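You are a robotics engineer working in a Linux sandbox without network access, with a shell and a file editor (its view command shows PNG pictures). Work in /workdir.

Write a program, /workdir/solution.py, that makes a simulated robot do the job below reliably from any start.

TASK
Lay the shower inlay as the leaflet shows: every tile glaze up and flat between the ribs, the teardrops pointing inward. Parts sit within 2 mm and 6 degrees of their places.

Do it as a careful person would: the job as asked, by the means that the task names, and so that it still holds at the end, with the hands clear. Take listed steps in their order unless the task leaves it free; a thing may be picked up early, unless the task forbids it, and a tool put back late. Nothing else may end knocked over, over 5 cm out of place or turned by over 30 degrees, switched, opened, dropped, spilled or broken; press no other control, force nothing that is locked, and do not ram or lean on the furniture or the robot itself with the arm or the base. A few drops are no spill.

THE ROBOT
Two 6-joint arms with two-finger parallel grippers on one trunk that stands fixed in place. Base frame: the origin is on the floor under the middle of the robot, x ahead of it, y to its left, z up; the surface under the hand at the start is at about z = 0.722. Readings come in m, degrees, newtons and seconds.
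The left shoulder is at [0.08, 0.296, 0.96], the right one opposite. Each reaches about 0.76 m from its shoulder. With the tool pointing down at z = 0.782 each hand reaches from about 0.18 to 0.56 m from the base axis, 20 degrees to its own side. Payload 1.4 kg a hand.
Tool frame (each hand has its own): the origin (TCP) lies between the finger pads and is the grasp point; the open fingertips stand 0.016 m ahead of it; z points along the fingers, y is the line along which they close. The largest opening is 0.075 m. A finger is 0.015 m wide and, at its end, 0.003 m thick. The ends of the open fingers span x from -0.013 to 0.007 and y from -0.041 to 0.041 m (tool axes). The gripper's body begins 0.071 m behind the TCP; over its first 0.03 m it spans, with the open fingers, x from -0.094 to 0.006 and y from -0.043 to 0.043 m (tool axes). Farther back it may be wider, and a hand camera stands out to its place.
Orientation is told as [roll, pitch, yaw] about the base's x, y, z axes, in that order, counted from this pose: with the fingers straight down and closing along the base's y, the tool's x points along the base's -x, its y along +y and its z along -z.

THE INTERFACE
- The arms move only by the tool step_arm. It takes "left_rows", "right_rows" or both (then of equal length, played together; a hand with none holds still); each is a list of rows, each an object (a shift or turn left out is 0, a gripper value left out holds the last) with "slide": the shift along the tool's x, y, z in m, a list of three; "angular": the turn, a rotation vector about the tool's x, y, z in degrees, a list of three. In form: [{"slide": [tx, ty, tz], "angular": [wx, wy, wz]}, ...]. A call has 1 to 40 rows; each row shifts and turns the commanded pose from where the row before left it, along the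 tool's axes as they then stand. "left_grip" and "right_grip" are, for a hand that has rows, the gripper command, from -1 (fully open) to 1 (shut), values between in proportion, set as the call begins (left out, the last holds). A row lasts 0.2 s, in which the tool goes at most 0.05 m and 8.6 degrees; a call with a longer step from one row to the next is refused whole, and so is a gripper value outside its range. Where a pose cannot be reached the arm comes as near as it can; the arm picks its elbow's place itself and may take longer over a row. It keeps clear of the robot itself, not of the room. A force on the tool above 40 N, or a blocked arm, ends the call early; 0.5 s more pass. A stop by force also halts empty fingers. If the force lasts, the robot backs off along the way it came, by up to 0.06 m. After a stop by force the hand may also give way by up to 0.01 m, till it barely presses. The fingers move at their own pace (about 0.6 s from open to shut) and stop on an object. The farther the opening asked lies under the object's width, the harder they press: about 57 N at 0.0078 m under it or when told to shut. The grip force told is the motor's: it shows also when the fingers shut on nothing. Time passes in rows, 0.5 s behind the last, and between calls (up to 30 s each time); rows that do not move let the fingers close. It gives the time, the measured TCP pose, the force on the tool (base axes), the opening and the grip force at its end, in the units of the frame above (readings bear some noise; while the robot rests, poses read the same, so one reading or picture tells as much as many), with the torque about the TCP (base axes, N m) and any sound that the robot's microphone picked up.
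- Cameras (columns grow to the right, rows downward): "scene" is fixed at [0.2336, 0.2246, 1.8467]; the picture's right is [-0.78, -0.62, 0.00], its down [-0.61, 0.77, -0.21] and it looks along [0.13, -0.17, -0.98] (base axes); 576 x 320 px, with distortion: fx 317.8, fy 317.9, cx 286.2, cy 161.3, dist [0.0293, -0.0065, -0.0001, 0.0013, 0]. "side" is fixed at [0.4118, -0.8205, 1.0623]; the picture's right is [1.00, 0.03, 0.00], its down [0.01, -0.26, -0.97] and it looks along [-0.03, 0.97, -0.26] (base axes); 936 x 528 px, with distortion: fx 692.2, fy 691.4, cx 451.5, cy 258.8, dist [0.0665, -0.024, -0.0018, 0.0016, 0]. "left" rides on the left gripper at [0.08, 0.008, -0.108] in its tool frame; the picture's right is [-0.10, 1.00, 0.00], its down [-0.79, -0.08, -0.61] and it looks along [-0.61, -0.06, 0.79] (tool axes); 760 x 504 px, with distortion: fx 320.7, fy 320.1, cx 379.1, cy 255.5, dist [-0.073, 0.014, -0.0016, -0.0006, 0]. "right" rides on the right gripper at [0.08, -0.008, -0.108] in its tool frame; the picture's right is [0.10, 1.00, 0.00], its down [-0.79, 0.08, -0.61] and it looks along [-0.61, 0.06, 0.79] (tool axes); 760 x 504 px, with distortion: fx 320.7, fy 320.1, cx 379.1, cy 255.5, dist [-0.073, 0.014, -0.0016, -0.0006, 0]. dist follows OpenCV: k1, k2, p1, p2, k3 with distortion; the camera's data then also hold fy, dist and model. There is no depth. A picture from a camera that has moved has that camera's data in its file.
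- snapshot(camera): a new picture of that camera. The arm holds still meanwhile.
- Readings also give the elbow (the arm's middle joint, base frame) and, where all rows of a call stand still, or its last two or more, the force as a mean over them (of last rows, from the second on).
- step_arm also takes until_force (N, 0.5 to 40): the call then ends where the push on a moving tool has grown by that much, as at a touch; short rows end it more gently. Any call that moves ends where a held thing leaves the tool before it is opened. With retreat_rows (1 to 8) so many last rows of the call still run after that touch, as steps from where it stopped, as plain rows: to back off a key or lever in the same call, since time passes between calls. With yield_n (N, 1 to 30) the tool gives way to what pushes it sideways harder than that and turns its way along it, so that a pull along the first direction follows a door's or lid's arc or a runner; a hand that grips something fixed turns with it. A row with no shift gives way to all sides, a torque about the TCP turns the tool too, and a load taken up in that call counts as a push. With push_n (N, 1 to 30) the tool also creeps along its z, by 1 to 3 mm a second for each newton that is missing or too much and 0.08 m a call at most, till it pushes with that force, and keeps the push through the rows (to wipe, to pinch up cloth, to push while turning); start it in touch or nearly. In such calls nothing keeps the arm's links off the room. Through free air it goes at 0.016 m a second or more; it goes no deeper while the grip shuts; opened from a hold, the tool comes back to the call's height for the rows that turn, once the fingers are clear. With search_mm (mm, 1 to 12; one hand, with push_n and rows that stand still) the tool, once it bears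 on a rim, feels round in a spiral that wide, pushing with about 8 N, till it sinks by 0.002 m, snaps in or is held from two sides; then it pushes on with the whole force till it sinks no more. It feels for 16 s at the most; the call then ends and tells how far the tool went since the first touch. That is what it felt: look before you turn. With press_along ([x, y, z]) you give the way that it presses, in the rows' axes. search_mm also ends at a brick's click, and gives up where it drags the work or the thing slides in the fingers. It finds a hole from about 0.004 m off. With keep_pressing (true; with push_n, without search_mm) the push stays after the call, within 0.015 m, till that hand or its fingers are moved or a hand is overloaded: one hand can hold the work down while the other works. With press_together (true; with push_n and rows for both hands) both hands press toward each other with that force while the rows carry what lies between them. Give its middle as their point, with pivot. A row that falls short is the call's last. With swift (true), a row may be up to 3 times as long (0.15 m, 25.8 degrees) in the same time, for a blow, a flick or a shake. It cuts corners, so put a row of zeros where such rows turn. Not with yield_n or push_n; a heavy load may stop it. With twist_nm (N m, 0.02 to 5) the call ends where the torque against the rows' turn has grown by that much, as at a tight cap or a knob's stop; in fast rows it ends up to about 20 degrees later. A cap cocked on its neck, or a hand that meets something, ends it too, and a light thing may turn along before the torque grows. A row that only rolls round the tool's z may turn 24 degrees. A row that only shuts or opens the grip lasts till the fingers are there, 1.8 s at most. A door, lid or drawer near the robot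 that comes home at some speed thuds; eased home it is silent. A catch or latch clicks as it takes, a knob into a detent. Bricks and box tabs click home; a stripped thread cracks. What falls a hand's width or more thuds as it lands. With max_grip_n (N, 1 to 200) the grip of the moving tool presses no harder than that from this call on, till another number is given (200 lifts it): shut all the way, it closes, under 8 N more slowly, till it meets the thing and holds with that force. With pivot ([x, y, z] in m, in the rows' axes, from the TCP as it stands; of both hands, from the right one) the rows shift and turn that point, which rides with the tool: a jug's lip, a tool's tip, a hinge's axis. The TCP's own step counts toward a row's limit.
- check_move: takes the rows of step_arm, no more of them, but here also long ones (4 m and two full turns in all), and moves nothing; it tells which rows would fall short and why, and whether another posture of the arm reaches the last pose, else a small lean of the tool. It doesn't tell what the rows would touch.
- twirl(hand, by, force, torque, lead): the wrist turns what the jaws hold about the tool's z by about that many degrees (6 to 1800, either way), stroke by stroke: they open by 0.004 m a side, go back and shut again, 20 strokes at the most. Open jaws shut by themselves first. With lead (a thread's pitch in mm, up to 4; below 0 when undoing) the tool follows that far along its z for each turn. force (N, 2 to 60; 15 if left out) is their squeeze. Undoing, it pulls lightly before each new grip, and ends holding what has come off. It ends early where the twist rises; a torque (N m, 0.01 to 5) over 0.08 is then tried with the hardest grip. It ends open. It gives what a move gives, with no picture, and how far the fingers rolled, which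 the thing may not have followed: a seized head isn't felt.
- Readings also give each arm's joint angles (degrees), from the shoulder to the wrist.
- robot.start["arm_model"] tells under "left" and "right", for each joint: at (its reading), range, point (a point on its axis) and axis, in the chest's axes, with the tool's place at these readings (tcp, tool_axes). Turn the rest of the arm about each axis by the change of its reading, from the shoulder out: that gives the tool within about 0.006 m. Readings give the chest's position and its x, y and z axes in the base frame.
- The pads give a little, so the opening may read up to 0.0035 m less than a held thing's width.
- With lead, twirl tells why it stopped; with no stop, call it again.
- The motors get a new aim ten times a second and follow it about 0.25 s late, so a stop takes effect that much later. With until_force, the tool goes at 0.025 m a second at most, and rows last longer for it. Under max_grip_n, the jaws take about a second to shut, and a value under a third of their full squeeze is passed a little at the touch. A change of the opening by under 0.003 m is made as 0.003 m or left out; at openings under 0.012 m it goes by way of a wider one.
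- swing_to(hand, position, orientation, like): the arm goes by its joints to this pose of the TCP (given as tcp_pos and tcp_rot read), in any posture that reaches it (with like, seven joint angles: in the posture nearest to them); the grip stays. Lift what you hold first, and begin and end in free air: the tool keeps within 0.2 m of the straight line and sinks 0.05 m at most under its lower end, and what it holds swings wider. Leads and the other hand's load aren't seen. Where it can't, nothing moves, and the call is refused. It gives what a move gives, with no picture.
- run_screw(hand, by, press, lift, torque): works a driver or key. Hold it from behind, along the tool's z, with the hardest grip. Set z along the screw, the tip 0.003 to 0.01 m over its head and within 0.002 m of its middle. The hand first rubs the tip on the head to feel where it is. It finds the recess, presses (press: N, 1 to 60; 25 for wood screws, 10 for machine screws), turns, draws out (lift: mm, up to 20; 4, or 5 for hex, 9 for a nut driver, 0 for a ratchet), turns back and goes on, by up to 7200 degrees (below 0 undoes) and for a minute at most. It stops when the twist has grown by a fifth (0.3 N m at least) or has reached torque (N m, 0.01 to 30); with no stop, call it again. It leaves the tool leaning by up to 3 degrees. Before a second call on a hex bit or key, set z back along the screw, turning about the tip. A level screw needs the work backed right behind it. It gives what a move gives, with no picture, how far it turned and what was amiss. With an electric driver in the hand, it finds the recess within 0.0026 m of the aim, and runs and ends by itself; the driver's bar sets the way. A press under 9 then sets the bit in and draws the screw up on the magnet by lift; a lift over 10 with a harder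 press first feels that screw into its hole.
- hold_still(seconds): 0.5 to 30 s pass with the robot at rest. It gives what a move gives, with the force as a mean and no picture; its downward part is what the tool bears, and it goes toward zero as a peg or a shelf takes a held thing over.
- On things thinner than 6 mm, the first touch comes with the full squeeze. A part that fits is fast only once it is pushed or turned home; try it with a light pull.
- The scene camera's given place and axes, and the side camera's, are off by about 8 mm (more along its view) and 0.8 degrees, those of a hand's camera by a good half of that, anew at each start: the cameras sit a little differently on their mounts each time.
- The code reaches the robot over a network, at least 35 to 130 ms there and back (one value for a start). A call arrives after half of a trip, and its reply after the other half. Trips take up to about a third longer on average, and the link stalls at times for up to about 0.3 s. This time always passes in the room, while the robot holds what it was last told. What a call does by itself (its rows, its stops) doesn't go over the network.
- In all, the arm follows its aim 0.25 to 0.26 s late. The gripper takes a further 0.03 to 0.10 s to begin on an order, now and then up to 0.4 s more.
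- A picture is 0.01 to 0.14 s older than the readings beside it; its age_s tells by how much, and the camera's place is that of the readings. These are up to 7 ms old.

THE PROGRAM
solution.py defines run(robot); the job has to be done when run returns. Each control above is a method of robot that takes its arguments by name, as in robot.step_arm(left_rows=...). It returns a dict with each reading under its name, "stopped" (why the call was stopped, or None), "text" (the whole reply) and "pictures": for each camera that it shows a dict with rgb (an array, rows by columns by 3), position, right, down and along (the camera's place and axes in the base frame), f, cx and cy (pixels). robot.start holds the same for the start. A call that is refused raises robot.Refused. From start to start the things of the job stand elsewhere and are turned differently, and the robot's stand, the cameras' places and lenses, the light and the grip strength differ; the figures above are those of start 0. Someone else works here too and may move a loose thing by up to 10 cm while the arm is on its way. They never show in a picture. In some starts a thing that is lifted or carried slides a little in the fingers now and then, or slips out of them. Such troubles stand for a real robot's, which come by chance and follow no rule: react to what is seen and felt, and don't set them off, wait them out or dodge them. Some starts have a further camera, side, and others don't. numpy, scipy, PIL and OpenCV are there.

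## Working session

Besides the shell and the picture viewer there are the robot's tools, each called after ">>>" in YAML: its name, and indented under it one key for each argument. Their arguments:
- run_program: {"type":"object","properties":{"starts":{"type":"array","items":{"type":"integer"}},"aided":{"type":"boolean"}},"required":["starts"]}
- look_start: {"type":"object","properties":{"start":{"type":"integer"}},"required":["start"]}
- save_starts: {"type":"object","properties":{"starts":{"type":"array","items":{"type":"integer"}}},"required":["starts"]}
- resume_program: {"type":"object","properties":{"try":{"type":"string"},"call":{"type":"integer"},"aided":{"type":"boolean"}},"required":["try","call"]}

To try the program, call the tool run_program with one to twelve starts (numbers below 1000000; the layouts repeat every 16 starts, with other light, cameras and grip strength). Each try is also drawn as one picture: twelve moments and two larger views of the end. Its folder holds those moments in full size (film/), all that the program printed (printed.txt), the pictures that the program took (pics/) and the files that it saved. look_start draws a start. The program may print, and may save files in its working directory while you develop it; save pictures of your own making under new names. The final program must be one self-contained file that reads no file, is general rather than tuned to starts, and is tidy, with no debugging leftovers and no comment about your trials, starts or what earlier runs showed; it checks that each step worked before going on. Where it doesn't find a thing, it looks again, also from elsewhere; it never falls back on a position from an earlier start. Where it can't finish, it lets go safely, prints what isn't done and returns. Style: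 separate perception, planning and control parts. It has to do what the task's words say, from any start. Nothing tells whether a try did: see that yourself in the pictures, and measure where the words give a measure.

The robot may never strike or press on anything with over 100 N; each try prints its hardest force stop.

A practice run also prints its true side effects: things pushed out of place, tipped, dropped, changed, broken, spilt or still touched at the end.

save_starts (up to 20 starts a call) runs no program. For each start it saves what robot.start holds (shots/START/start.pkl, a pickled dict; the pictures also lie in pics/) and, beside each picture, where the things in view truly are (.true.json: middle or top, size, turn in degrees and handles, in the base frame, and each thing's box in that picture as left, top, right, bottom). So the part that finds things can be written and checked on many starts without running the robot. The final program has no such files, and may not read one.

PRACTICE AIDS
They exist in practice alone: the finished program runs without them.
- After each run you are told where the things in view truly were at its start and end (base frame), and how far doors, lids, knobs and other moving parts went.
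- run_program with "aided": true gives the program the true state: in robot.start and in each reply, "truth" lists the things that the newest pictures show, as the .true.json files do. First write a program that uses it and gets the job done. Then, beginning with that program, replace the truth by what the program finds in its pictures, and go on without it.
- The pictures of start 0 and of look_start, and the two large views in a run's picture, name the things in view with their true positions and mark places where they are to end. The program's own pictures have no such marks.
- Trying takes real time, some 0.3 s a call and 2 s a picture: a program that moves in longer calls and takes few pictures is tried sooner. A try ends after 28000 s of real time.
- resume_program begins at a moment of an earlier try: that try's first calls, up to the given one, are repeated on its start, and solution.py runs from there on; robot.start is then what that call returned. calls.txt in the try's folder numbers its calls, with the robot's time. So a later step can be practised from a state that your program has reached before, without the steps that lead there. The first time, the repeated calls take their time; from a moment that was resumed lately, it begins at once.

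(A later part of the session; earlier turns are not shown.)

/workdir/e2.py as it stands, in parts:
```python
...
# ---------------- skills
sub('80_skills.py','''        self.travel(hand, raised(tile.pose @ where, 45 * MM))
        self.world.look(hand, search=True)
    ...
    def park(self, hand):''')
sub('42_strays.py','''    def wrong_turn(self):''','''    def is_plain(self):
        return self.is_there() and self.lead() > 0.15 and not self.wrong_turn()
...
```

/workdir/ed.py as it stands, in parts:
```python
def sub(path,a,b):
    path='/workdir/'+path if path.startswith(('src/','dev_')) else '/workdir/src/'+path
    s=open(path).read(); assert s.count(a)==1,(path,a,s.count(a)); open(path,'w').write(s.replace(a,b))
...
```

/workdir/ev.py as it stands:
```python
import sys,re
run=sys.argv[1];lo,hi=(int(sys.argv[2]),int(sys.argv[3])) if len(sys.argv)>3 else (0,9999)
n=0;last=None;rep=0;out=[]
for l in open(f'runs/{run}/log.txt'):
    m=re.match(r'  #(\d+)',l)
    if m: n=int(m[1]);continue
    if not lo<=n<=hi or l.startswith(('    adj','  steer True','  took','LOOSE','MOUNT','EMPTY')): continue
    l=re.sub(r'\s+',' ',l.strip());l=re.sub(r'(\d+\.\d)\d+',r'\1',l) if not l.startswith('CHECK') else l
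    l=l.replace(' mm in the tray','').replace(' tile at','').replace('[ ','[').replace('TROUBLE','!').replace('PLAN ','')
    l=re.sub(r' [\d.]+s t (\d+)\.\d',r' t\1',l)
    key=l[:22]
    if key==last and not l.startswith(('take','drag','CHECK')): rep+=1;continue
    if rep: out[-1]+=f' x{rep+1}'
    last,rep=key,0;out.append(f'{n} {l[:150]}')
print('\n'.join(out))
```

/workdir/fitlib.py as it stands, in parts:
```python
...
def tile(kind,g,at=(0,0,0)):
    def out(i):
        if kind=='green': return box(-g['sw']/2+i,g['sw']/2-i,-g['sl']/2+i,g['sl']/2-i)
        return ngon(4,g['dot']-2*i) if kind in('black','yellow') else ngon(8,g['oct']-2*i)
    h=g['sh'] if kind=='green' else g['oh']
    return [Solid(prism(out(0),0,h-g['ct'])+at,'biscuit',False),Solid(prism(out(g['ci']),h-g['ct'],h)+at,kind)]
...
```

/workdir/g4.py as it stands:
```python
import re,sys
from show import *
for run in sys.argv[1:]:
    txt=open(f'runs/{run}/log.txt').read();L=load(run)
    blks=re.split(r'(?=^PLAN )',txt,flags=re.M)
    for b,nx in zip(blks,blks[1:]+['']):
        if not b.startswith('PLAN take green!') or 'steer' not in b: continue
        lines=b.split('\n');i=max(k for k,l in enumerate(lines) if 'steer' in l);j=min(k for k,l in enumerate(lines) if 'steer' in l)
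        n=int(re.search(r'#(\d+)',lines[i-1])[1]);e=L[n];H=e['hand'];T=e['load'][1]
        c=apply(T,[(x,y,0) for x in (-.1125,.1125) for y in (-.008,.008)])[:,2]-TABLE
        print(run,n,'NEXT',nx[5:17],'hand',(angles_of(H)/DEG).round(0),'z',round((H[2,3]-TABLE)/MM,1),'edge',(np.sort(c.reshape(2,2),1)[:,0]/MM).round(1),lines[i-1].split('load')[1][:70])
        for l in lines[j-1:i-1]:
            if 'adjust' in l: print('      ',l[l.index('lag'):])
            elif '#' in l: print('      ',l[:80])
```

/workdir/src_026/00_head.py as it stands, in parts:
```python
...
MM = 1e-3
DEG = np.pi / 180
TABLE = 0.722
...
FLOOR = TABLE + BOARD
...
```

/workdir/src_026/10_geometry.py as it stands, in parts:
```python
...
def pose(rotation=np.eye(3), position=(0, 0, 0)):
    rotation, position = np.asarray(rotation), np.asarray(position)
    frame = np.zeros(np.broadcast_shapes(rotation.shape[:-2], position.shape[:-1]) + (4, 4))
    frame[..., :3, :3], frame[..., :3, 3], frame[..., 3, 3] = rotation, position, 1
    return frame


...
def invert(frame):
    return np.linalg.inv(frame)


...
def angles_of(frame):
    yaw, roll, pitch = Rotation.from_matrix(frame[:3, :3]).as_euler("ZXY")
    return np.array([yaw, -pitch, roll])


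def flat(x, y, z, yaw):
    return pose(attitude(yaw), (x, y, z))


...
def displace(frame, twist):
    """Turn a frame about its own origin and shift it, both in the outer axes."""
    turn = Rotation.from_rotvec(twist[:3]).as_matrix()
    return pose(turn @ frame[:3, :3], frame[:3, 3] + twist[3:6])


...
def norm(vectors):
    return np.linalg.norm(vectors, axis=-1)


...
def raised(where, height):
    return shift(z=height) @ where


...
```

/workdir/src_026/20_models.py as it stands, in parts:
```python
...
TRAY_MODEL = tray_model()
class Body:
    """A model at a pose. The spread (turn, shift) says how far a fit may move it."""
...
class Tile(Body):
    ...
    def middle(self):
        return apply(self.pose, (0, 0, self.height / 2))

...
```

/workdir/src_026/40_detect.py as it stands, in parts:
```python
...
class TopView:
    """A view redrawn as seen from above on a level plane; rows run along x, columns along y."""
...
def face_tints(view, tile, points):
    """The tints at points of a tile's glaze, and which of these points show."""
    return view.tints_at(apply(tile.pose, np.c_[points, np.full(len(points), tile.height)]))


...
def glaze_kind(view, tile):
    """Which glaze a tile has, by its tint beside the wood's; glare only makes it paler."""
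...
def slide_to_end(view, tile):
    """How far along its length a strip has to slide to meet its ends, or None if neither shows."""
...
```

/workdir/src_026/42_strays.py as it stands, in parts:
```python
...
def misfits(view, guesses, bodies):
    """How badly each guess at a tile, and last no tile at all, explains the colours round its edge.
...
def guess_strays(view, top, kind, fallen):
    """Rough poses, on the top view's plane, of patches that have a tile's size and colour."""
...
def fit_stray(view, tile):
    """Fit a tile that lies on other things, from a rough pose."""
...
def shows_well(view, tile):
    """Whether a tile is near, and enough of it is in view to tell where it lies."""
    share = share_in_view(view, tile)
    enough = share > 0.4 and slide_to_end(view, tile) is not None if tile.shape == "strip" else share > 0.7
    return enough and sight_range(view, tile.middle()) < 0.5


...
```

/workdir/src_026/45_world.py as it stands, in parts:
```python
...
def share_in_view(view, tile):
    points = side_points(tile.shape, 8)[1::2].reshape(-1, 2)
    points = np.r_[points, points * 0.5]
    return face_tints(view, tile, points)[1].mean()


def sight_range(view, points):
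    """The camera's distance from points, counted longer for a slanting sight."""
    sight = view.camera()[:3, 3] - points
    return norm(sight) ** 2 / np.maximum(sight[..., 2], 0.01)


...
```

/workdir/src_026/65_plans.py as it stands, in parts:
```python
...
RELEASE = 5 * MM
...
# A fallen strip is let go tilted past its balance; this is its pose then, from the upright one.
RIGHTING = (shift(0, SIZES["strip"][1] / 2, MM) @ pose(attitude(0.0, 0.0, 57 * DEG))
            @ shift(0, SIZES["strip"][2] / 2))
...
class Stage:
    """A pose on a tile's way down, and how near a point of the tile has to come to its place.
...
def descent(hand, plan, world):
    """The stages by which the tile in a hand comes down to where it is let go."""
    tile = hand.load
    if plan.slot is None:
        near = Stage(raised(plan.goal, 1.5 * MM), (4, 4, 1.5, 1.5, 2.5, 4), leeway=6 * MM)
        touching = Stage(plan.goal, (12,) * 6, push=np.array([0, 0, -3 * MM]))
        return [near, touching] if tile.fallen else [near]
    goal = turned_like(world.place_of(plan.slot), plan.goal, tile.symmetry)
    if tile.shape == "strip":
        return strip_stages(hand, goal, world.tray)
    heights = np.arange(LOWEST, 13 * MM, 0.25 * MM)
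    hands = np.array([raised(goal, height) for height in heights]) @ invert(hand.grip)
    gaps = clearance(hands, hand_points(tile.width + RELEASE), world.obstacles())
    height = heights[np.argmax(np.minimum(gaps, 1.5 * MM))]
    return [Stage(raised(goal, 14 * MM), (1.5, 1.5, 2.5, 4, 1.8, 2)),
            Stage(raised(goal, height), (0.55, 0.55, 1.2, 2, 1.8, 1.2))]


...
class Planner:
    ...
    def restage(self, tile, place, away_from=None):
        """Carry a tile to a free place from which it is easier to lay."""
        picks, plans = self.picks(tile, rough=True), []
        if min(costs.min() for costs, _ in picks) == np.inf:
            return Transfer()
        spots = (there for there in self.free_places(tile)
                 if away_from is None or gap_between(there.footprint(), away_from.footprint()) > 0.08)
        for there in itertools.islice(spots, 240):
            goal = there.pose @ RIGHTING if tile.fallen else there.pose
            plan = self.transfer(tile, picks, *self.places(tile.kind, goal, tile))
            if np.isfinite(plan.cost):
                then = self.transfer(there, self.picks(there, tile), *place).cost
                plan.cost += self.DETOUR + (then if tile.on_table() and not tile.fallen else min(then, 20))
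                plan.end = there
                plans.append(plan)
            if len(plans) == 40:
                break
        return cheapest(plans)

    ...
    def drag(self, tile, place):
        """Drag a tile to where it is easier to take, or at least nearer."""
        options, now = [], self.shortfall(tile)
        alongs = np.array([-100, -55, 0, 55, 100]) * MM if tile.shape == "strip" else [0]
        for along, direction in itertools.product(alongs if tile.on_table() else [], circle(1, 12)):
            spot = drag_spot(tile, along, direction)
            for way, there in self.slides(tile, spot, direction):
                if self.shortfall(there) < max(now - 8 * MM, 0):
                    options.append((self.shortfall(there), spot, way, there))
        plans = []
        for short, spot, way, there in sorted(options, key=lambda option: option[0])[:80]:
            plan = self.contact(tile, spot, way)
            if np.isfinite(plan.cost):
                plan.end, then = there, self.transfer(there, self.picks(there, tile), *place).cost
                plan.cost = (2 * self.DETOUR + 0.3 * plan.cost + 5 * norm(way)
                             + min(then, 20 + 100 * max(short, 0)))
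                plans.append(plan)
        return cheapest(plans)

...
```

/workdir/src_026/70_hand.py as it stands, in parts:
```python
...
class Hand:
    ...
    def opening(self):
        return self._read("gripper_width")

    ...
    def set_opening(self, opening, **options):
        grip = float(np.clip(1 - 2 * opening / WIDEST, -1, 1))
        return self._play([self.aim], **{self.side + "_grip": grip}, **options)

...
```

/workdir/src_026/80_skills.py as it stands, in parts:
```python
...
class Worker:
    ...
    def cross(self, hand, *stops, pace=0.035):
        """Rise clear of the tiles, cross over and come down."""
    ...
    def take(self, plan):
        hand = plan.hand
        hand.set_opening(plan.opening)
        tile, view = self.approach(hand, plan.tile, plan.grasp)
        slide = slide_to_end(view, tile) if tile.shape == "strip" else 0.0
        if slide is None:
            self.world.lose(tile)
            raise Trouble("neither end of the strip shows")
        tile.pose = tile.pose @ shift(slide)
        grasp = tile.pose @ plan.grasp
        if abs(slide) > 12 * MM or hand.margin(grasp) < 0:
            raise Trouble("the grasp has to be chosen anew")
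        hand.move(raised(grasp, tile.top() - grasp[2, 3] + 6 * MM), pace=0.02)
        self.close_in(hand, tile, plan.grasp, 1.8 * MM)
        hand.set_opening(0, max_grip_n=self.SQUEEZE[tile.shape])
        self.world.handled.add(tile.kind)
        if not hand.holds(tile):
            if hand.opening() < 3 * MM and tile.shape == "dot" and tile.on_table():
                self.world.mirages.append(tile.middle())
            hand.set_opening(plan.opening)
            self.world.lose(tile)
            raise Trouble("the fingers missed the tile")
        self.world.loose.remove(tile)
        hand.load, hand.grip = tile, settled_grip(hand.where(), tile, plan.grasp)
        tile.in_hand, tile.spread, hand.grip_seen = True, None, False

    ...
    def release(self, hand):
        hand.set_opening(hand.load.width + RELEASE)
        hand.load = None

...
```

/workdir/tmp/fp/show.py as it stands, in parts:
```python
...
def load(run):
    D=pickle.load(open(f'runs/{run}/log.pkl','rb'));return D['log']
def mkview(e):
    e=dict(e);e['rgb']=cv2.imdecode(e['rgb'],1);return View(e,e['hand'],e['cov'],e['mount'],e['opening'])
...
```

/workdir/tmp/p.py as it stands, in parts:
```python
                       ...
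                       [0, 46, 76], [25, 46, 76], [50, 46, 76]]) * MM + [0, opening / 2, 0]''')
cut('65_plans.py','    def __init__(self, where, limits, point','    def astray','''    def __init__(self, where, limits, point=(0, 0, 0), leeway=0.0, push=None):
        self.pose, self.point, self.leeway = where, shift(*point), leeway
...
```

```bash
cd /workdir && ls runs | grep '^025' && python g4.py $(ls runs | grep '^025') | grep -v '^      ' | cut -c1-200
```

```text
025_start32
025_start34
025_start41
025_start42
025_start32 31 NEXT take green!  hand [-1. -0. 58.] z 11.8 edge [1.5 1.1]  0.88/212 g[50.86 -0.01 -6.89][ 0.13 -0.26  0.  ] w16.5
025_start32 39 NEXT take green r hand [-1. -0. 58.] z 11.6 edge [0.8 1.6]  0.89/214 g[51.01  0.18 -6.86][ 0.4  -0.15 -0.02] w16.5
025_start32 53 NEXT take green!  hand [-1. 10. 58.] z 11.8 edge [1.1 0.2]  0.81/194 g[ 60.95  -0.01 -18.52][  0.02 -10.02   0.01] w16.2
025_start32 61 NEXT take green r hand [-1. -1. 58.] z 12.2 edge [1.3 1.1]  0.89/210 g[50.47  0.09 -7.59][ 0.26  0.12 -0.01] w16.2
025_start32 74 NEXT take green r hand [  1.   0. -59.] z 12.7 edge [0.5 2.6]  0.90/244 g[71.54 -0.05 -8.53][-179.95    1.03   -0.49] w16.2
025_start34 37 NEXT take green l hand [  1.   9. -59.] z 12.0 edge [0.6 1.4]  0.89/201 g[ 62.18  -0.17 -18.24][179.71  10.02   0.03] w16.2
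025_start34 60 NEXT take green!  hand [135. -10. -58.] z 10.2 edge [ 0.3 -0.1]  0.95/218 g[52.31  0.09  2.86][179.95  -9.92   0.01] w16.3
025_start34 75 NEXT take green l hand [-90.  15.  59.] z 12.3 edge [2.5 1.6]  0.82/200 g[ 75.6   -0.13 -27.13][ -0.23 -15.32   0.01] w16.1
025_start41 60 NEXT take green!  hand [-1. 14. 57.] z 12.2 edge [1.6 0.9]  0.83/175 g[ 59.01   0.31 -23.34][  0.28 -14.9    0.01] w16.3
025_start41 78 NEXT take green!  hand [-91.  -4.  59.] z 11.3 edge [ 1.7 -0.2]  0.91/188 g[55.88  0.13 -3.32][ 0.29  2.75 -0.04] w16.6
025_start41 94 NEXT  hand [ 90. -10. -57.] z 11.2 edge [2.  2.1]  0.90/183 g[81.31 -0.02  9.46][-179.92   -9.82    0.07] w16.6
025_start42 32 NEXT take green r hand [-91.  -6.  58.] z 12.2 edge [2.7 0.6]  0.98/199 g[51.84 -0.18 -1.35][-0.02  5.1   0.03] w16.4
025_start42 53 NEXT take green r hand [-1. 15. 58.] z 11.6 edge [0.7 0.6]  0.82/156 g[ 72.68   0.55 -27.87][  0.38 -15.18  -0.02] w16.1
```

```bash
cd /workdir && PYTHONPATH=. python - <<'E'
from ed import *
sub('80_skills.py','slide = slide_to_end(view, tile) if tile.shape == "strip" else 0.0','slide = slide_to_end(view, tile) if tile.shape == "strip" and not tile.fallen else 0.0')
sub('80_skills.py','''        hand.set_opening(hand.load.width + RELEASE)
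''','''        hand.set_opening(hand.opening() + 3.3 * MM if hand.load.fallen else hand.load.width + RELEASE)
''')
sub('42_strays.py','''    enough = share > 0.4 and slide_to_end(view, tile) is not None if tile.shape == "strip" else share > 0.7
    return enough and sight_range(view, tile.middle()) < 0.5
''','''    enough = share > 0.7
    if tile.shape == "strip" and not (tile.fallen and enough):
        enough = share > 0.4 and slide_to_end(view, tile) is not None
    return enough and sight_range(view, tile.middle()) < 0.5
''')
sub('65_plans.py','''                plan.end = there
''','''                plan.end, plan.grasp = there, raised(plan.grasp, 1.2 * MM * tile.fallen)
''')
sub('65_plans.py','''                plan.cost = (2 * self.DETOUR + 0.3 * plan.cost + 5 * norm(way)
''','''                plan.cost = (2 * self.DETOUR + 0.3 * plan.cost + 5 * norm(way) + 20 * tile.fallen
''')
sub('65_plans.py','''        near = Stage(raised(plan.goal, 1.5 * MM), (4, 4, 1.5, 1.5, 2.5, 4), leeway=6 * MM)
        touching = Stage(plan.goal, (12,) * 6, push=np.array([0, 0, -3 * MM]))
        return [near, touching] if tile.fallen else [near]
''','''        if not tile.fallen:
            return [Stage(raised(plan.goal, 1.5 * MM), (4, 4, 1.5, 1.5, 2.5, 4), leeway=6 * MM)]
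        far = plan.goal[:3, :3] @ [-np.sign(invert(hand.grip)[0, 3]), 0, 0]
        dipped = displace(plan.goal, np.r_[np.cross((0, 0, 1), far) * DEG, 0, 0, 2.5 * MM])
        return [Stage(dipped, (4, 4, 1.5, 1.5, 1, 4), leeway=6 * MM),
                Stage(plan.goal, (12,) * 6, push=np.array([0, 0, -5 * MM]))]
''')
sub('65_plans.py','57 * DEG','58 * DEG')
E
python build.py dev_common.py dev_s.py dev_h.py
```

```text
True 2741 lines
```

>>> run_program:
  starts: [32,34,41,42]
  aided: true

```text
start 32: the program ran to its end; ended at 428 s after 209 calls; force stops 0; side effects: none; picture: runs/027_start32/film.png
truly, at the start (base frame, m): teardrop tile middle [0.288, -0.143, 0.727], turned 15.0 degrees; white octagon tile middle [0.486, -0.044, 0.727], turned -91.0 degrees; white octagon tile middle [0.385, 0.423, 0.727], turned -92.0 degrees; teardrop tile middle [0.299, 0.321, 0.727], turned 90.0 degrees; white octagon tile middle [0.295, -0.026, 0.727], turned -79.0 degrees; red octagon tile middle [0.565, -0.144, 0.727], turned -90.0 degrees; red octagon tile middle [0.261, 0.401, 0.727], turned -104.0 degrees; white octagon tile middle [0.408, -0.059, 0.727], turned -89.0 degrees; teardrop tile middle [0.612, 0.214, 0.727], turned -149.0 degrees; white octagon tile middle [0.498, 0.342, 0.727], turned -88.0 degrees; white octagon tile middle [0.461, 0.421, 0.727], turned -79.0 degrees; teardrop tile middle [0.411, -0.144, 0.727], turned -172.0 degrees; black dot tile middle [0.349, -0.244, 0.727], turned -110.0 degrees; yellow dot tile middle [0.373, 0.536, 0.727], turned -71.0 degrees; black dot tile middle [0.279, -0.239, 0.727], turned -84.0 degrees; black dot tile middle [0.366, 0.481, 0.727], turned -65.0 degrees
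truly, at the end (base frame, m): teardrop tile middle [0.288, -0.143, 0.727], turned 15.0 degrees; white octagon tile middle [0.486, -0.044, 0.727], turned -91.0 degrees; white octagon tile middle [0.385, 0.423, 0.727], turned -92.0 degrees; teardrop tile middle [0.299, 0.321, 0.727], turned 90.0 degrees; white octagon tile middle [0.295, -0.026, 0.727], turned -79.0 degrees; red octagon tile middle [0.565, -0.144, 0.727], turned -90.0 degrees; red octagon tile middle [0.261, 0.401, 0.727], turned -104.0 degrees; white octagon tile middle [0.408, -0.059, 0.727], turned -89.0 degrees; teardrop tile middle [0.612, 0.214, 0.727], turned -149.0 degrees; white octagon tile middle [0.498, 0.342, 0.727], turned -88.0 degrees; white octagon tile middle [0.461, 0.421, 0.727], turned -79.0 degrees; teardrop tile middle [0.411, -0.144, 0.727], turned -172.0 degrees; black dot tile middle [0.349, -0.244, 0.727], turned -110.0 degrees; yellow dot tile middle [0.373, 0.536, 0.727], turned -71.0 degrees; black dot tile middle [0.279, -0.239, 0.727], turned -84.0 degrees; black dot tile middle [0.366, 0.481, 0.727], turned -65.0 degrees

start 34: the program ran to its end; ended at 802 s after 391 calls; force stops 0; side effects: none; picture: runs/027_start34/film.png
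truly, at the start (base frame, m): teardrop tile middle [0.315, -0.192, 0.727], turned -179.0 degrees; white octagon tile middle [0.536, -0.096, 0.727], turned 18.0 degrees; white octagon tile middle [0.398, 0.371, 0.727], turned -89.0 degrees; teardrop tile middle [0.265, 0.261, 0.727], turned 100.0 degrees; white octagon tile middle [0.272, -0.108, 0.727], turned -88.0 degrees; red octagon tile middle [0.545, -0.206, 0.727], turned -84.0 degrees; red octagon tile middle [0.285, 0.348, 0.727], turned -177.0 degrees; white octagon tile middle [0.424, -0.105, 0.727], turned -99.0 degrees; teardrop tile middle [0.472, 0.255, 0.727], turned 1.0 degrees; white octagon tile middle [0.384, 0.284, 0.727], turned -100.0 degrees; white octagon tile middle [0.529, 0.39, 0.727], turned -92.0 degrees; teardrop tile middle [0.449, -0.206, 0.727], turned -89.0 degrees; black dot tile middle [0.374, -0.23, 0.727], turned -109.0 degrees; yellow dot tile middle [0.47, 0.383, 0.727], turned -17.0 degrees; black dot tile middle [0.384, -0.287, 0.727], turned -120.0 degrees; black dot tile middle [0.459, 0.479, 0.727], turned -64.0 degrees
truly, at the end (base frame, m): teardrop tile middle [0.315, -0.192, 0.727], turned -179.0 degrees; white octagon tile middle [0.536, -0.096, 0.727], turned 18.0 degrees; white octagon tile middle [0.398, 0.371, 0.727], turned -89.0 degrees; teardrop tile middle [0.265, 0.261, 0.727], turned 100.0 degrees; white octagon tile middle [0.272, -0.108, 0.727], turned -88.0 degrees; red octagon tile middle [0.545, -0.206, 0.727], turned -84.0 degrees; red octagon tile middle [0.285, 0.348, 0.727], turned -177.0 degrees; white octagon tile middle [0.424, -0.105, 0.727], turned -99.0 degrees; teardrop tile middle [0.472, 0.255, 0.727], turned 1.0 degrees; white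 octagon tile middle [0.384, 0.284, 0.727], turned -100.0 degrees; white octagon tile middle [0.529, 0.39, 0.727], turned -92.0 degrees; teardrop tile middle [0.449, -0.206, 0.727], turned -89.0 degrees; black dot tile middle [0.374, -0.23, 0.727], turned -109.0 degrees; yellow dot tile middle [0.47, 0.383, 0.727], turned -17.0 degrees; black dot tile middle [0.384, -0.287, 0.727], turned -120.0 degrees; black dot tile middle [0.459, 0.479, 0.727], turned -64.0 degrees

start 41: the program ran to its end; ended at 402 s after 199 calls; force stops 0; side effects: none; picture: runs/027_start41/film.png
truly, at the start (base frame, m): teardrop tile middle [0.227, -0.229, 0.727], turned -180.0 degrees; white octagon tile middle [0.529, -0.036, 0.727], turned -62.0 degrees; white octagon tile middle [0.339, 0.34, 0.727], turned -82.0 degrees; teardrop tile middle [0.215, 0.222, 0.727], turned 98.0 degrees; white octagon tile middle [0.243, -0.141, 0.727], turned -98.0 degrees; red octagon tile middle [0.457, -0.144, 0.727], turned -102.0 degrees; red octagon tile middle [0.242, 0.324, 0.727], turned -107.0 degrees; white octagon tile middle [0.348, -0.146, 0.727], turned -98.0 degrees; teardrop tile middle [0.448, 0.242, 0.727], turned -175.0 degrees; white octagon tile middle [0.325, 0.226, 0.727], turned -160.0 degrees; white octagon tile middle [0.442, 0.34, 0.727], turned -103.0 degrees; teardrop tile middle [0.474, -0.243, 0.727], turned -92.0 degrees; black dot tile middle [0.362, -0.274, 0.727], turned -50.0 degrees; yellow dot tile middle [0.381, 0.41, 0.727], turned -96.0 degrees; black dot tile middle [0.234, -0.337, 0.727], turned -77.0 degrees; black dot tile middle [0.418, 0.445, 0.727], turned -89.0 degrees
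truly, at the end (base frame, m): teardrop tile middle [0.227, -0.229, 0.727], turned -180.0 degrees; white octagon tile middle [0.529, -0.036, 0.727], turned -62.0 degrees; white octagon tile middle [0.339, 0.34, 0.727], turned -82.0 degrees; teardrop tile middle [0.215, 0.222, 0.727], turned 98.0 degrees; white octagon tile middle [0.243, -0.141, 0.727], turned -98.0 degrees; red octagon tile middle [0.457, -0.144, 0.727], turned -102.0 degrees; red octagon tile middle [0.242, 0.324, 0.727], turned -107.0 degrees; white octagon tile middle [0.348, -0.146, 0.727], turned -98.0 degrees; teardrop tile middle [0.448, 0.242, 0.727], turned -175.0 degrees; white octagon tile middle [0.325, 0.226, 0.727], turned -160.0 degrees; white octagon tile middle [0.442, 0.34, 0.727], turned -103.0 degrees; teardrop tile middle [0.474, -0.243, 0.727], turned -92.0 degrees; black dot tile middle [0.278, -0.232, 0.727], turned -46.0 degrees; yellow dot tile middle [0.381, 0.41, 0.727], turned -96.0 degrees; black dot tile middle [0.234, -0.337, 0.727], turned -77.0 degrees; black dot tile middle [0.418, 0.445, 0.727], turned -89.0 degrees

start 42: the program ran to its end; ended at 895 s after 338 calls; force stops 0; side effects: none; picture: runs/027_start42/film.png
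truly, at the start (base frame, m): teardrop tile middle [0.279, -0.264, 0.727], turned 177.0 degrees; white octagon tile middle [0.495, -0.123, 0.727], turned -85.0 degrees; white octagon tile middle [0.393, 0.333, 0.727], turned 114.0 degrees; teardrop tile middle [0.293, 0.241, 0.727], turned 119.0 degrees; white octagon tile middle [0.33, -0.135, 0.727], turned -106.0 degrees; red octagon tile middle [0.504, -0.227, 0.727], turned -105.0 degrees; red octagon tile middle [0.3, 0.325, 0.727], turned -101.0 degrees; white octagon tile middle [0.41, -0.179, 0.727], turned 96.0 degrees; teardrop tile middle [0.527, 0.229, 0.727], turned -169.0 degrees; white octagon tile middle [0.43, 0.248, 0.727], turned -98.0 degrees; white octagon tile middle [0.517, 0.332, 0.727], turned -92.0 degrees; teardrop tile middle [0.368, -0.263, 0.727], turned 160.0 degrees; black dot tile middle [0.377, -0.341, 0.727], turned -84.0 degrees; yellow dot tile middle [0.399, 0.44, 0.727], turned -79.0 degrees; black dot tile middle [0.276, -0.206, 0.727], turned -129.0 degrees; black dot tile middle [0.53, 0.394, 0.727], turned -118.0 degrees
truly, at the end (base frame, m): teardrop tile middle [0.279, -0.264, 0.727], turned 177.0 degrees; white octagon tile middle [0.495, -0.123, 0.727], turned -85.0 degrees; white octagon tile middle [0.393, 0.333, 0.727], turned 114.0 degrees; teardrop tile middle [0.293, 0.241, 0.727], turned 119.0 degrees; white octagon tile middle [0.33, -0.135, 0.727], turned -106.0 degrees; red octagon tile middle [0.504, -0.227, 0.727], turned -105.0 degrees; red octagon tile middle [0.3, 0.325, 0.727], turned -101.0 degrees; white octagon tile middle [0.41, -0.179, 0.727], turned 96.0 degrees; teardrop tile middle [0.527, 0.229, 0.727], turned -169.0 degrees; white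 octagon tile middle [0.43, 0.248, 0.727], turned -98.0 degrees; white octagon tile middle [0.517, 0.332, 0.727], turned -92.0 degrees; teardrop tile middle [0.368, -0.263, 0.727], turned 160.0 degrees; black dot tile middle [0.377, -0.341, 0.727], turned -84.0 degrees; yellow dot tile middle [0.399, 0.44, 0.727], turned -79.0 degrees; black dot tile middle [0.276, -0.206, 0.727], turned -129.0 degrees; black dot tile middle [0.53, 0.394, 0.727], turned -118.0 degrees
```

```bash
cd /workdir && python g4.py $(ls runs | grep '^027') | grep -v '^      ' | cut -c1-200; for s in 32 34 41 42; do echo == $s; python ev.py 027_start$s | cut -c1-130 | grep -v '^[0-9]* CHECK' | tail -22; done
```

```text
027_start32 28 NEXT take green!  hand [-2. -1. 60.] z 11.7 edge [ 1.8 -0.9]  0.88/216 g[49.27 -0.03 -7.59][ 0.24 -0.69  0.02] w16.5
027_start32 37 NEXT take green r hand [-2. -2. 60.] z 12.8 edge [ 1.8 -0.3]  0.89/217 g[50.11  0.2  -9.18][ 0.53 -0.29 -0.02] w16.2
027_start32 51 NEXT take green l hand [ 90.  20. -60.] z 13.1 edge [1.3 2.4]  0.60/167 g[ 81.64   0.24 -38.45][-179.64   19.94   -0.06] w15.9
027_start34 46 NEXT take green!  hand [ -1.  21. -59.] z 11.2 edge [1.1 2.2]  0.73/260 g[ 46.68  -0.08 -23.46][-179.36   20.71    0.27] w16.8
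027_start34 57 NEXT take green!  hand [  1.  20. -58.] z 18.0 edge [4.7 7.6]  0.77/208 g[ 55.55   0.54 -28.94][-179.77   20.62    0.01] w16.1
027_start34 73 NEXT take green r hand [ 45.  -6. -58.] z 20.1 edge [ 8.5 10.1]  0.98/292 g[51.88 -0.19 -2.56][179.91  -5.07  -0.08] w16.2
027_start34 97 NEXT take green r hand [ 46.  -1. -60.] z 10.7 edge [-2.   0.6]  0.91/299 g[51.15 -0.21 -7.9 ][179.88   0.04  -0.05] w16.2
027_start34 110 NEXT take green r hand [-2.  9. 59.] z 12.8 edge [1.8 0.4]  0.69/232 g[ 45.53   0.31 -17.2 ][  0.34 -10.08   0.02] w16.2
027_start41 37 NEXT take green r hand [-1.  4. 59.] z 12.4 edge [2.4 0.4]  0.81/208 g[ 49.22   0.09 -11.4 ][ 0.27 -5.14  0.01] w16.3
027_start41 53 NEXT take green r hand [-1.  4. 60.] z 13.5 edge [2.3 0.6]  0.86/180 g[ 62.4    0.15 -14.9 ][ 0.27 -5.37 -0.01] w16.3
027_start42 29 NEXT take green r hand [-1.  9. 59.] z 12.8 edge [ 2.1 -0.3]  0.76/226 g[ 45.43  -0.02 -17.17][  0.11 -10.45   0.04] w16.1
027_start42 94 NEXT take green r hand [  2.   9. -60.] z 10.4 edge [-2.2 -0.8]  0.75/189 g[ 83.03  -0.69 -24.59][179.51  10.62  -0.04] w16.4
== 32
5 TRAY 0.3 0.1 0.9 missing set() looks 6
5 take green left 1.6 [592.4 403.9 722. ] [-102.2 -0. 0. ] grasp [180. -0. -8.] [50.6 0.1 8.5] 27.2 green (-94, 0) t74
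10 FAULT side green [1.5 -447.5 -7.0] [44.5 -0.1 -55.5]
10 ! injected slip
10 STRAY green! [-4.4 -439.5 -12.3] [44.1 -0.0 -0.1] 0.7 loose 11
11 take green left 2.8 [578.6 20.2 722. ] [-70.3 -0. 0. ] grasp [-0. 10. 8.] [-78.2 0.1 8.5] 27.2 green (-94, 0) t134
22 take green! right 6.6 [400.1 -296.2 722. ] [44.8 -0. 0. ] grasp [-0. -0. 0.] [-50.6 0. 10.7] 27.2 [408.5 -295.1] t143
30 STRAY green! [1.9 -430.4 -12.3] [-2.7 -0.0 -0.1] 0.9 loose 31
31 take green! right 6.4 [407.6 -286.7 722.0] [-1.7 -0.0 -0.1] grasp [-0. -0. 0.] [-50.6 0. 10.7] 27.2 [408.5 -295.1] t234
38 take green right 4.5 [409.5 -300.2 722. ] [-1.9 -0. 0. ] grasp [-0. 20. 0.] [-61.7 0. 9.5] 27.2 green (94, 0) t272
43 FAULT side green [122.6 -511.6 -6.6] [-1.5 -0.1 56.4]
43 ! injected slip
43 STRAY green! [122.6 -527.4 -12.4] [179.4 -0.0 0.2] 0.9 loose 44
44 take green! right 5.5 [530.0 -381.8 721.9] [-179.5 -0.0 0.2] grasp [180. 20. 0.] [91.7 -0. 10.7] 27.2 [569.8 23.5] t325
53 take green left 2.1 [568.5 27.8 722. ] [-88.4 -0. 0. ] grasp [-0. -0. 15.] [-65.6 0.5 7.5] 27.2 green (94, 0) t198
64 END cpu 70 looks 65
== 34
37 take green! right 8.2 [599.2 -229.6 721.9] [-103.2 0.0 0.1] grasp [180. -5. -15.] [81.3 0.5 8.7] 27.2 [447.0 -387.8] t323
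38 ! the tile is not where it was
38 STRAY green! [222.6 -279.0 -12.4 ] [-100.4 -0.0 0.0] 0.9 loose 39
39 take green! right 8.4 [607.6 -189.4 722. ] [-103.2 -0.0 0.0] grasp [180. 20. -15.] [46.7 0.5 8.7] 27.2 [469. -361.1] t348
47 STRAY green! [86.1 -464.5 -12.3] [-176.6 -0.0 -0.0] 0.9 loose 48
48 take green! left 3.1 [468.3 534.1 722. ] [-179.4 -0. 0. ] grasp [180. 20. 0.] [61.7 -0. 10.7] 27.2 [409. -331.1] t317
64 take green! right 5.6 [461.4 -369.4 722. ] [-179.4 -0. 0. ] grasp [180. -5. 0.] [51.3 -0. 10.7] 27.2 [387.0 -357.8] t501
74 STRAY green [8.0 -458.4 2.5] [48.1 6.7 0.4] 0.9 loose 75
75 take green right 0.6 [384.4 -358.0 736.9] [45.3 6.7 0.4] grasp [-0. -5. 0.] [-51.3 0. 9.5] 27.2 green (-94, 0) t576
88 take green right 3.6 [388.7 -364.5 722. ] [38.4 -0. 0. ] grasp [-0. 15. 0.] [-62.4 0. 9.5] 27.2 green (94, 0) t615
89 ! the tile is not where it was
89 take green right 4.1 [410.2 -354.0 722. ] [-2.0 -0. 0. ] grasp [-0. 15. 0.] [-62.4 0. 9.5] 27.2 green (94, 0) t623
89 STRAY green! [35.5 -438.6 -12.3] [-178.9 0.1 -0.1 ] 0.8 loose 90
90 ! the tile is not where it was
90 take green! right 6.4 [412.9 -339.6 722.0] [178.2 0.1 -0.1 ] grasp [180. -0. 0.] [50.6 -0. 10.7] 27.2 [567.0 -387.8] t635
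98 take green right 3.8 [564.0 -382.2 722. ] [46.6 -0. 0. ] grasp [-0. 15. 0.] [-62.4 0. 9.5] 27.2 green (94, 0) t684
103 FAULT side green [153.2 -471.9 -6.8] [3.2 -0.4 -56.3]
103 ! injected slip
103 STRAY green! [152.4 -456.9 -12.4] [2.6 -0.0 -0.0] 0.9 loose 104
104 take green! right 6.6 [528.7 -363.7 721.9] [-0.1 -0.0 -0.0] grasp [-0. 10. 0.] [-48.2 0. 10.7] 27.2 [409. -308.4] t736
111 take green right 3.7 [411.6 -315.7 722. ] [-0.7 -0. 0. ] grasp [-0. 15. 0.] [-62.4 0. 9.5] 27.2 green (94, 0) t770
122 END cpu 132 looks 123
== 41
11 TRAY 0.3 0.0 -0.7 missing set() looks 12
11 take green right 0.5 [516.7 -230.4 722. ] [89.2 -0. 0. ] grasp [-0. -5. 0.] [-51.3 0. 9.5] 27.2 green (-94, 0) t108
16 FAULT side green [136.2 -507.6 -5.4] [0.8 -0.2 -55.6]
16 ! injected slip
17 STRAY green! [136.0 -493.1 -12.3] [-0.1 0.1 -0.2] 0.9 loose 18
18 take green left 1.4 [540.1 305.8 722. ] [72.1 -0. 0. ] grasp [180. -0. 0.] [50.6 -0. 9.5] 27.2 green (-94, 0) t122
29 take green! right 3.0 [469.1 -443.2 722. ] [-0.7 -0. 0. ] grasp [-0. 5. 0.] [-49.3 0. 10.7] 27.2 [381.1 -297.3] t183
38 take green right 1.0 [380.0 -304.8 722. ] [-0.2 -0. 0. ] grasp [-0. -0. 0.] [-50.6 0. 9.5] 27.2 green (94, 0) t261
43 FAULT side green [164.8 -420.4 -6.0] [45.8 -0.4 -55.9]
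43 ! injected slip
44 STRAY green! [143.2 -424.2 -12.3] [45.4 -0.0 -0.1] 0.9 loose 45
45 take green! right 3.5 [479.0 -374.6 722.0] [44.7 -0.0 -0.1] grasp [-0. 5. 0.] [-94.3 0. 10.7] 27.2 [411.1 -297.3] t310
46 ! the tile is not where it was
46 STRAY green! [157.1 -410.6 -12.3] [45.4 0.0 -0.2 ] 0.8 loose 47
47 take green! right 4.1 [493.0 -361.2 722.0] [44.7 0.0 -0.2 ] grasp [-0. 5. 0.] [-64.3 0. 10.7] 27.2 [411.1 -297.3] t333
54 take green right 1.1 [408.0 -301.5 722. ] [-1.6 -0. 0. ] grasp [-0. -0. 0.] [-50.6 0. 9.5] 27.2 green (94, 0) t371
63 END cpu 55 looks 64
== 42
35 FAULT side green [102.0 -480.4 -6.2] [-44.8 -0.2 55.7]
35 ! injected slip
41 NO ['green (94, 0)', 'green (-94, 0)'] [] 0.0s
41 ! no tile can be had
47 NO ['green (94, 0)', 'green (-94, 0)'] [] 0.0s
47 ! no tile can be had
53 NO ['green (94, 0)', 'green (-94, 0)'] [] 0.0s
53 ! no tile can be had
59 NO ['green (94, 0)', 'green (-94, 0)'] [] 0.0s
59 ! no tile can be had
65 NO ['green (94, 0)', 'green (-94, 0)'] [] 0.0s
65 ! no tile can be had
71 NO ['green (94, 0)', 'green (-94, 0)'] [] 0.0s
71 ! no tile can be had
77 NO ['green (94, 0)', 'green (-94, 0)'] [] 0.0s
77 ! no tile can be had
83 NO ['green (94, 0)', 'green (-94, 0)'] [] 0.0s
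83 ! no tile can be had
87 STRAY green! [92.1 -491.0 -12.3] [135.8 0.0 -0.0] 0.9 loose 88
88 take green! right 4.9 [487.2 -446.7 722.0] [135.6 0.0 -0.0] grasp [180. 10. 8.] [78.2 -0.1 9.7] 23.2 [436.8 -416.7] t813
95 take green right 0.8 [433.6 -411.9 722. ] [1.0 -0. 0. ] grasp [-0. -5. 0.] [-51.3 0. 9.5] 27.2 green (-94, 0) t856
109 END cpu 127 looks 110
```

```bash
cd /workdir && cat show.py | head -60; python show.py 027_start42 35,36,37,38,39,40 f
```

```text
from core import *
import pickle,sys
np.set_printoptions(suppress=True,linewidth=200,precision=2)
U=np.r_[[57.3]*3,[1e3]*3]
def load(run):
    D=pickle.load(open(f'runs/{run}/log.pkl','rb'));return D['log']
def mkview(e):
    e=dict(e);e['rgb']=cv2.imdecode(e['rgb'],1);return View(e,e['hand'],e['cov'],e['mount'],e['opening'])
def outline(im,v,kind,T,col,k=1,o0=(0,0)):
    t=Tile(kind,T);o=tile_outline(t.shape);n=20
    o=np.concatenate([np.linspace(a,b,n) for a,b in zip(o,np.roll(o,-1,0))])
    p=v.pixels_of(apply(T,np.c_[o,np.full(len(o),t.height)]))
    cv2.polylines(im,[np.round(((p-o0+.5)*k-.5)*16).astype(np.int32)],True,col,1,cv2.LINE_AA,4)
def panel(e,n,crop=None,k=1,draw=True):
    v=mkview(e);x0,y0,w,h=crop or (0,0,760,504)
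    im=cv2.resize(v.rgb[y0:y0+h,x0:x0+w],None,fx=k,fy=k,interpolation=cv2.INTER_CUBIC if k>1 else cv2.INTER_AREA)
    if draw:
        for kind,T,sc,*_ in e['loose']:
            if share_in_view(v,Tile(kind,T))>.1: outline(im,v,kind,T,(255,0,255) if sc>.6 else (0,255,255),k,(x0,y0))
        for kind,T,sc,*_ in e['extra']+([e['load']] if e['load'] else []): outline(im,v,kind,T,(255,0,0),k,(x0,y0))
    cv2.putText(im,str(n),(4,18),0,.6,(255,255,0),2);return im
if __name__=='__main__':
    L=load(sys.argv[1]);ns=[int(x) for x in sys.argv[2].split(',')];mode=sys.argv[3] if len(sys.argv)>3 else 'f'
    crop,k,c={'f':(None,.66,3),'c':((230,0,300,340),1.25,4),'z':((280,130,200,200),2,4),'F':(None,1,2)}[mode[0]]
    ims=[panel(L[n],n,crop,k,'n' not in mode) for n in ns];c=min(c,len(ims))
    while len(ims)%c: ims.append(ims[0]*0)
    cv2.imwrite('tmp/v.png',np.vstack([np.hstack(ims[i:i+c]) for i in range(0,len(ims),c)])[...,::-1])
```

View /workdir/tmp/v.png

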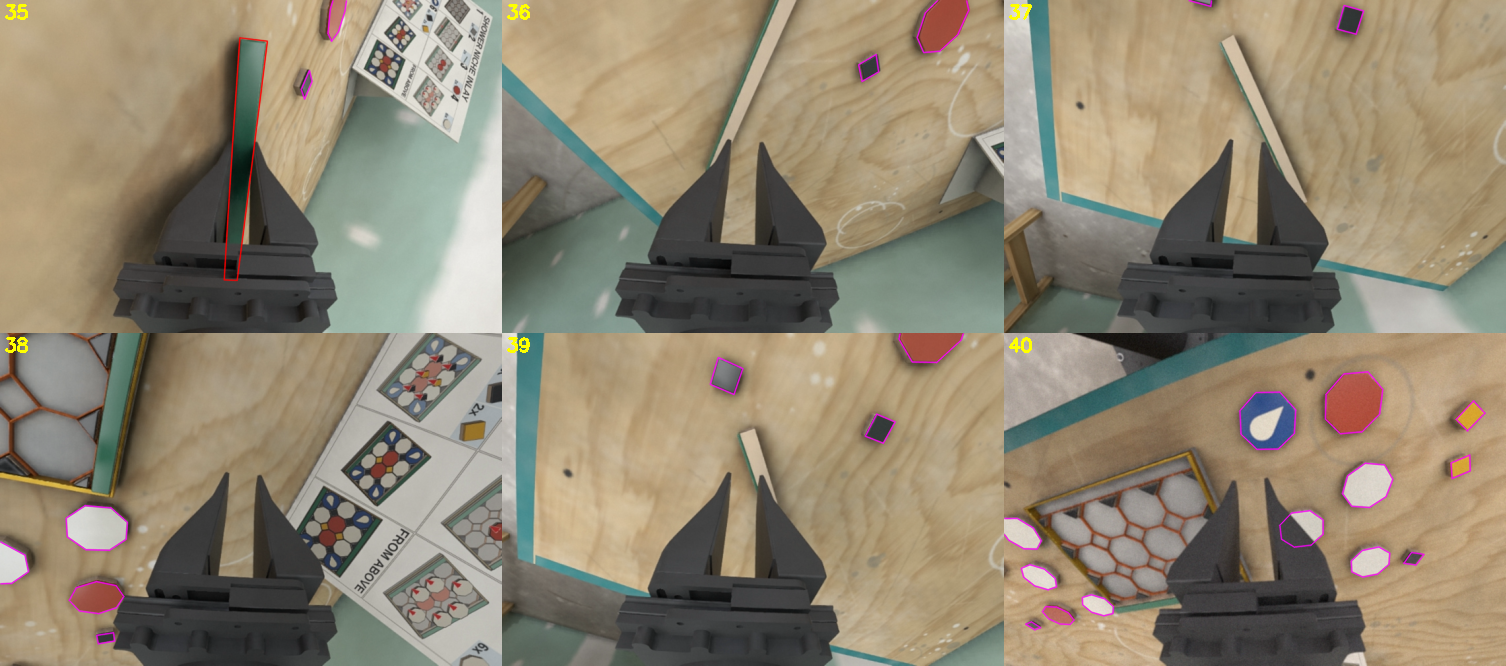

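```bash
cd /workdir && grep -n '#3[5-9] \|#4[0-3] ' runs/027_start42/log.txt | cut -c1-140; cat > h1.py <<'E'
from show import *
run=sys.argv[1];L=load(run)
for n in map(int,sys.argv[2].split(',')):
    e=L[n];v=mkview(e);v.on_tray=False
    v.bodies=[Body(TRAY_MODEL,e['tray'])]+[Tile(k,T,fallen=f) for k,T,s,f in e['loose'] if not f]
    top=TopView(v,FLOOR+16*MM,2*MM,radius=.3)
    for where,turn in itertools.product(guess_strays(v,top,'green',True),(0,np.pi)):
        t=Tile('green',where,fallen=True);t.pose=where@flat(0,0,-t.height,turn);fit_stray(v,t)
        gain=np.diff(misfits(v,[t],v.bodies))[0]
        if t.score>.5: print(n,t.pose[:3,3]/MM,round(angles_of(t.pose)[0]/DEG),f'sc{t.score:.2f} gain{gain:.2f} share{share_in_view(v,t):.2f}',slide_to_end(v,t),shows_well(v,t),glaze_kind(v,t))
    t=Tile('green',flat(.4872,-.4467,TABLE,135.6*DEG),fallen=True)
    line=np.arange(-130,131,20)*MM;ti,sh=face_tints(v,t,np.c_[line,0*line]);print('  tint',np.median(ti[sh],axis=0),sh*1)
E
python h1.py 027_start42 36,37,39,87
```

```text
96:  #35 r sure10 s0 d[-0.02  0.01 -0.12 -0.73 -0.79 -0.82] z10.8 e75 load 0.93/110 g[51.57 -0.02 -3.66][-0.05  4.99  0.01] w13.6
99:  #36 r sure10 s0 d[-0.09  0.02 -0.06 -0.71 -0.98 -0.36] z104.1 e28 loose 18 missing {'green'}
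100:  #37 r sure10 s0 d[-0.09  0.02 -0.21 -0.86 -0.46  0.42] z118.1 e50 loose 18 missing {'green'}
101:  #38 r sure11 s2 d[-0.16  0.02 -0.05 -0.6  -1.88 -1.04] z95.8 e31 loose 18 missing {'green'}
102:  #39 r sure10 s0 d[-0.11  0.01  0.02 -1.28  0.13  0.17] z69.9 e72 loose 18 missing {'green'}
103:  #40 l sure11 s3 d[-0.04 -0.17  0.21  0.1   1.28  0.28] z92.2 e92 loose 18 missing {'green'}
104:  #41 l sure11 s3 d[-0.23 -0.21  0.18  1.87  1.46  0.38] z65.6 e18 loose 18 missing {'green'}
107:  #42 r sure11 s3 d[ 0.18 -0.05 -0.12  0.83  1.81  0.32] z70.6 e90 loose 18 missing {'green'}
108:  #43 l sure11 s1 d[-0.15  0.12  0.21  1.14  2.    0.51] z90.4 e21 loose 18 missing {'green'}
36 [ 467.88 -425.51  722.04] 136 sc0.67 gain1.51 share0.84 None True None
36 [ 469.94 -423.3   721.99] -44 sc0.53 gain0.60 share0.84 None True None
36 [ 488.11 -444.68  722.03] 136 sc0.67 gain1.64 share0.84 None True None
36 [ 508.83 -464.69  722.03] 136 sc0.52 gain1.62 share0.75 None True None
  tint [-0.03  0.1   0.14] [0 0 0 0 1 1 1 1 1 1 1 0 0 0]
  tint [-0.03  0.09  0.17] [0 0 0 1 1 1 1 1 1 1 1 1 1 1]
  tint [-0.02  0.09  0.16] [0 0 0 0 0 0 0 0 0 0 0 1 1 1]
  tint [nan nan nan] [0 0 0 0 0 0 0 0 0 0 0 0 0 0]
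numpy/_core/fromnumeric.py:3860: RuntimeWarning: Mean of empty slice.
  return _methods._mean(a, axis=axis, dtype=dtype,
numpy/_core/_methods.py:136: RuntimeWarning: invalid value encountered in divide
  ret = um.true_divide(
```

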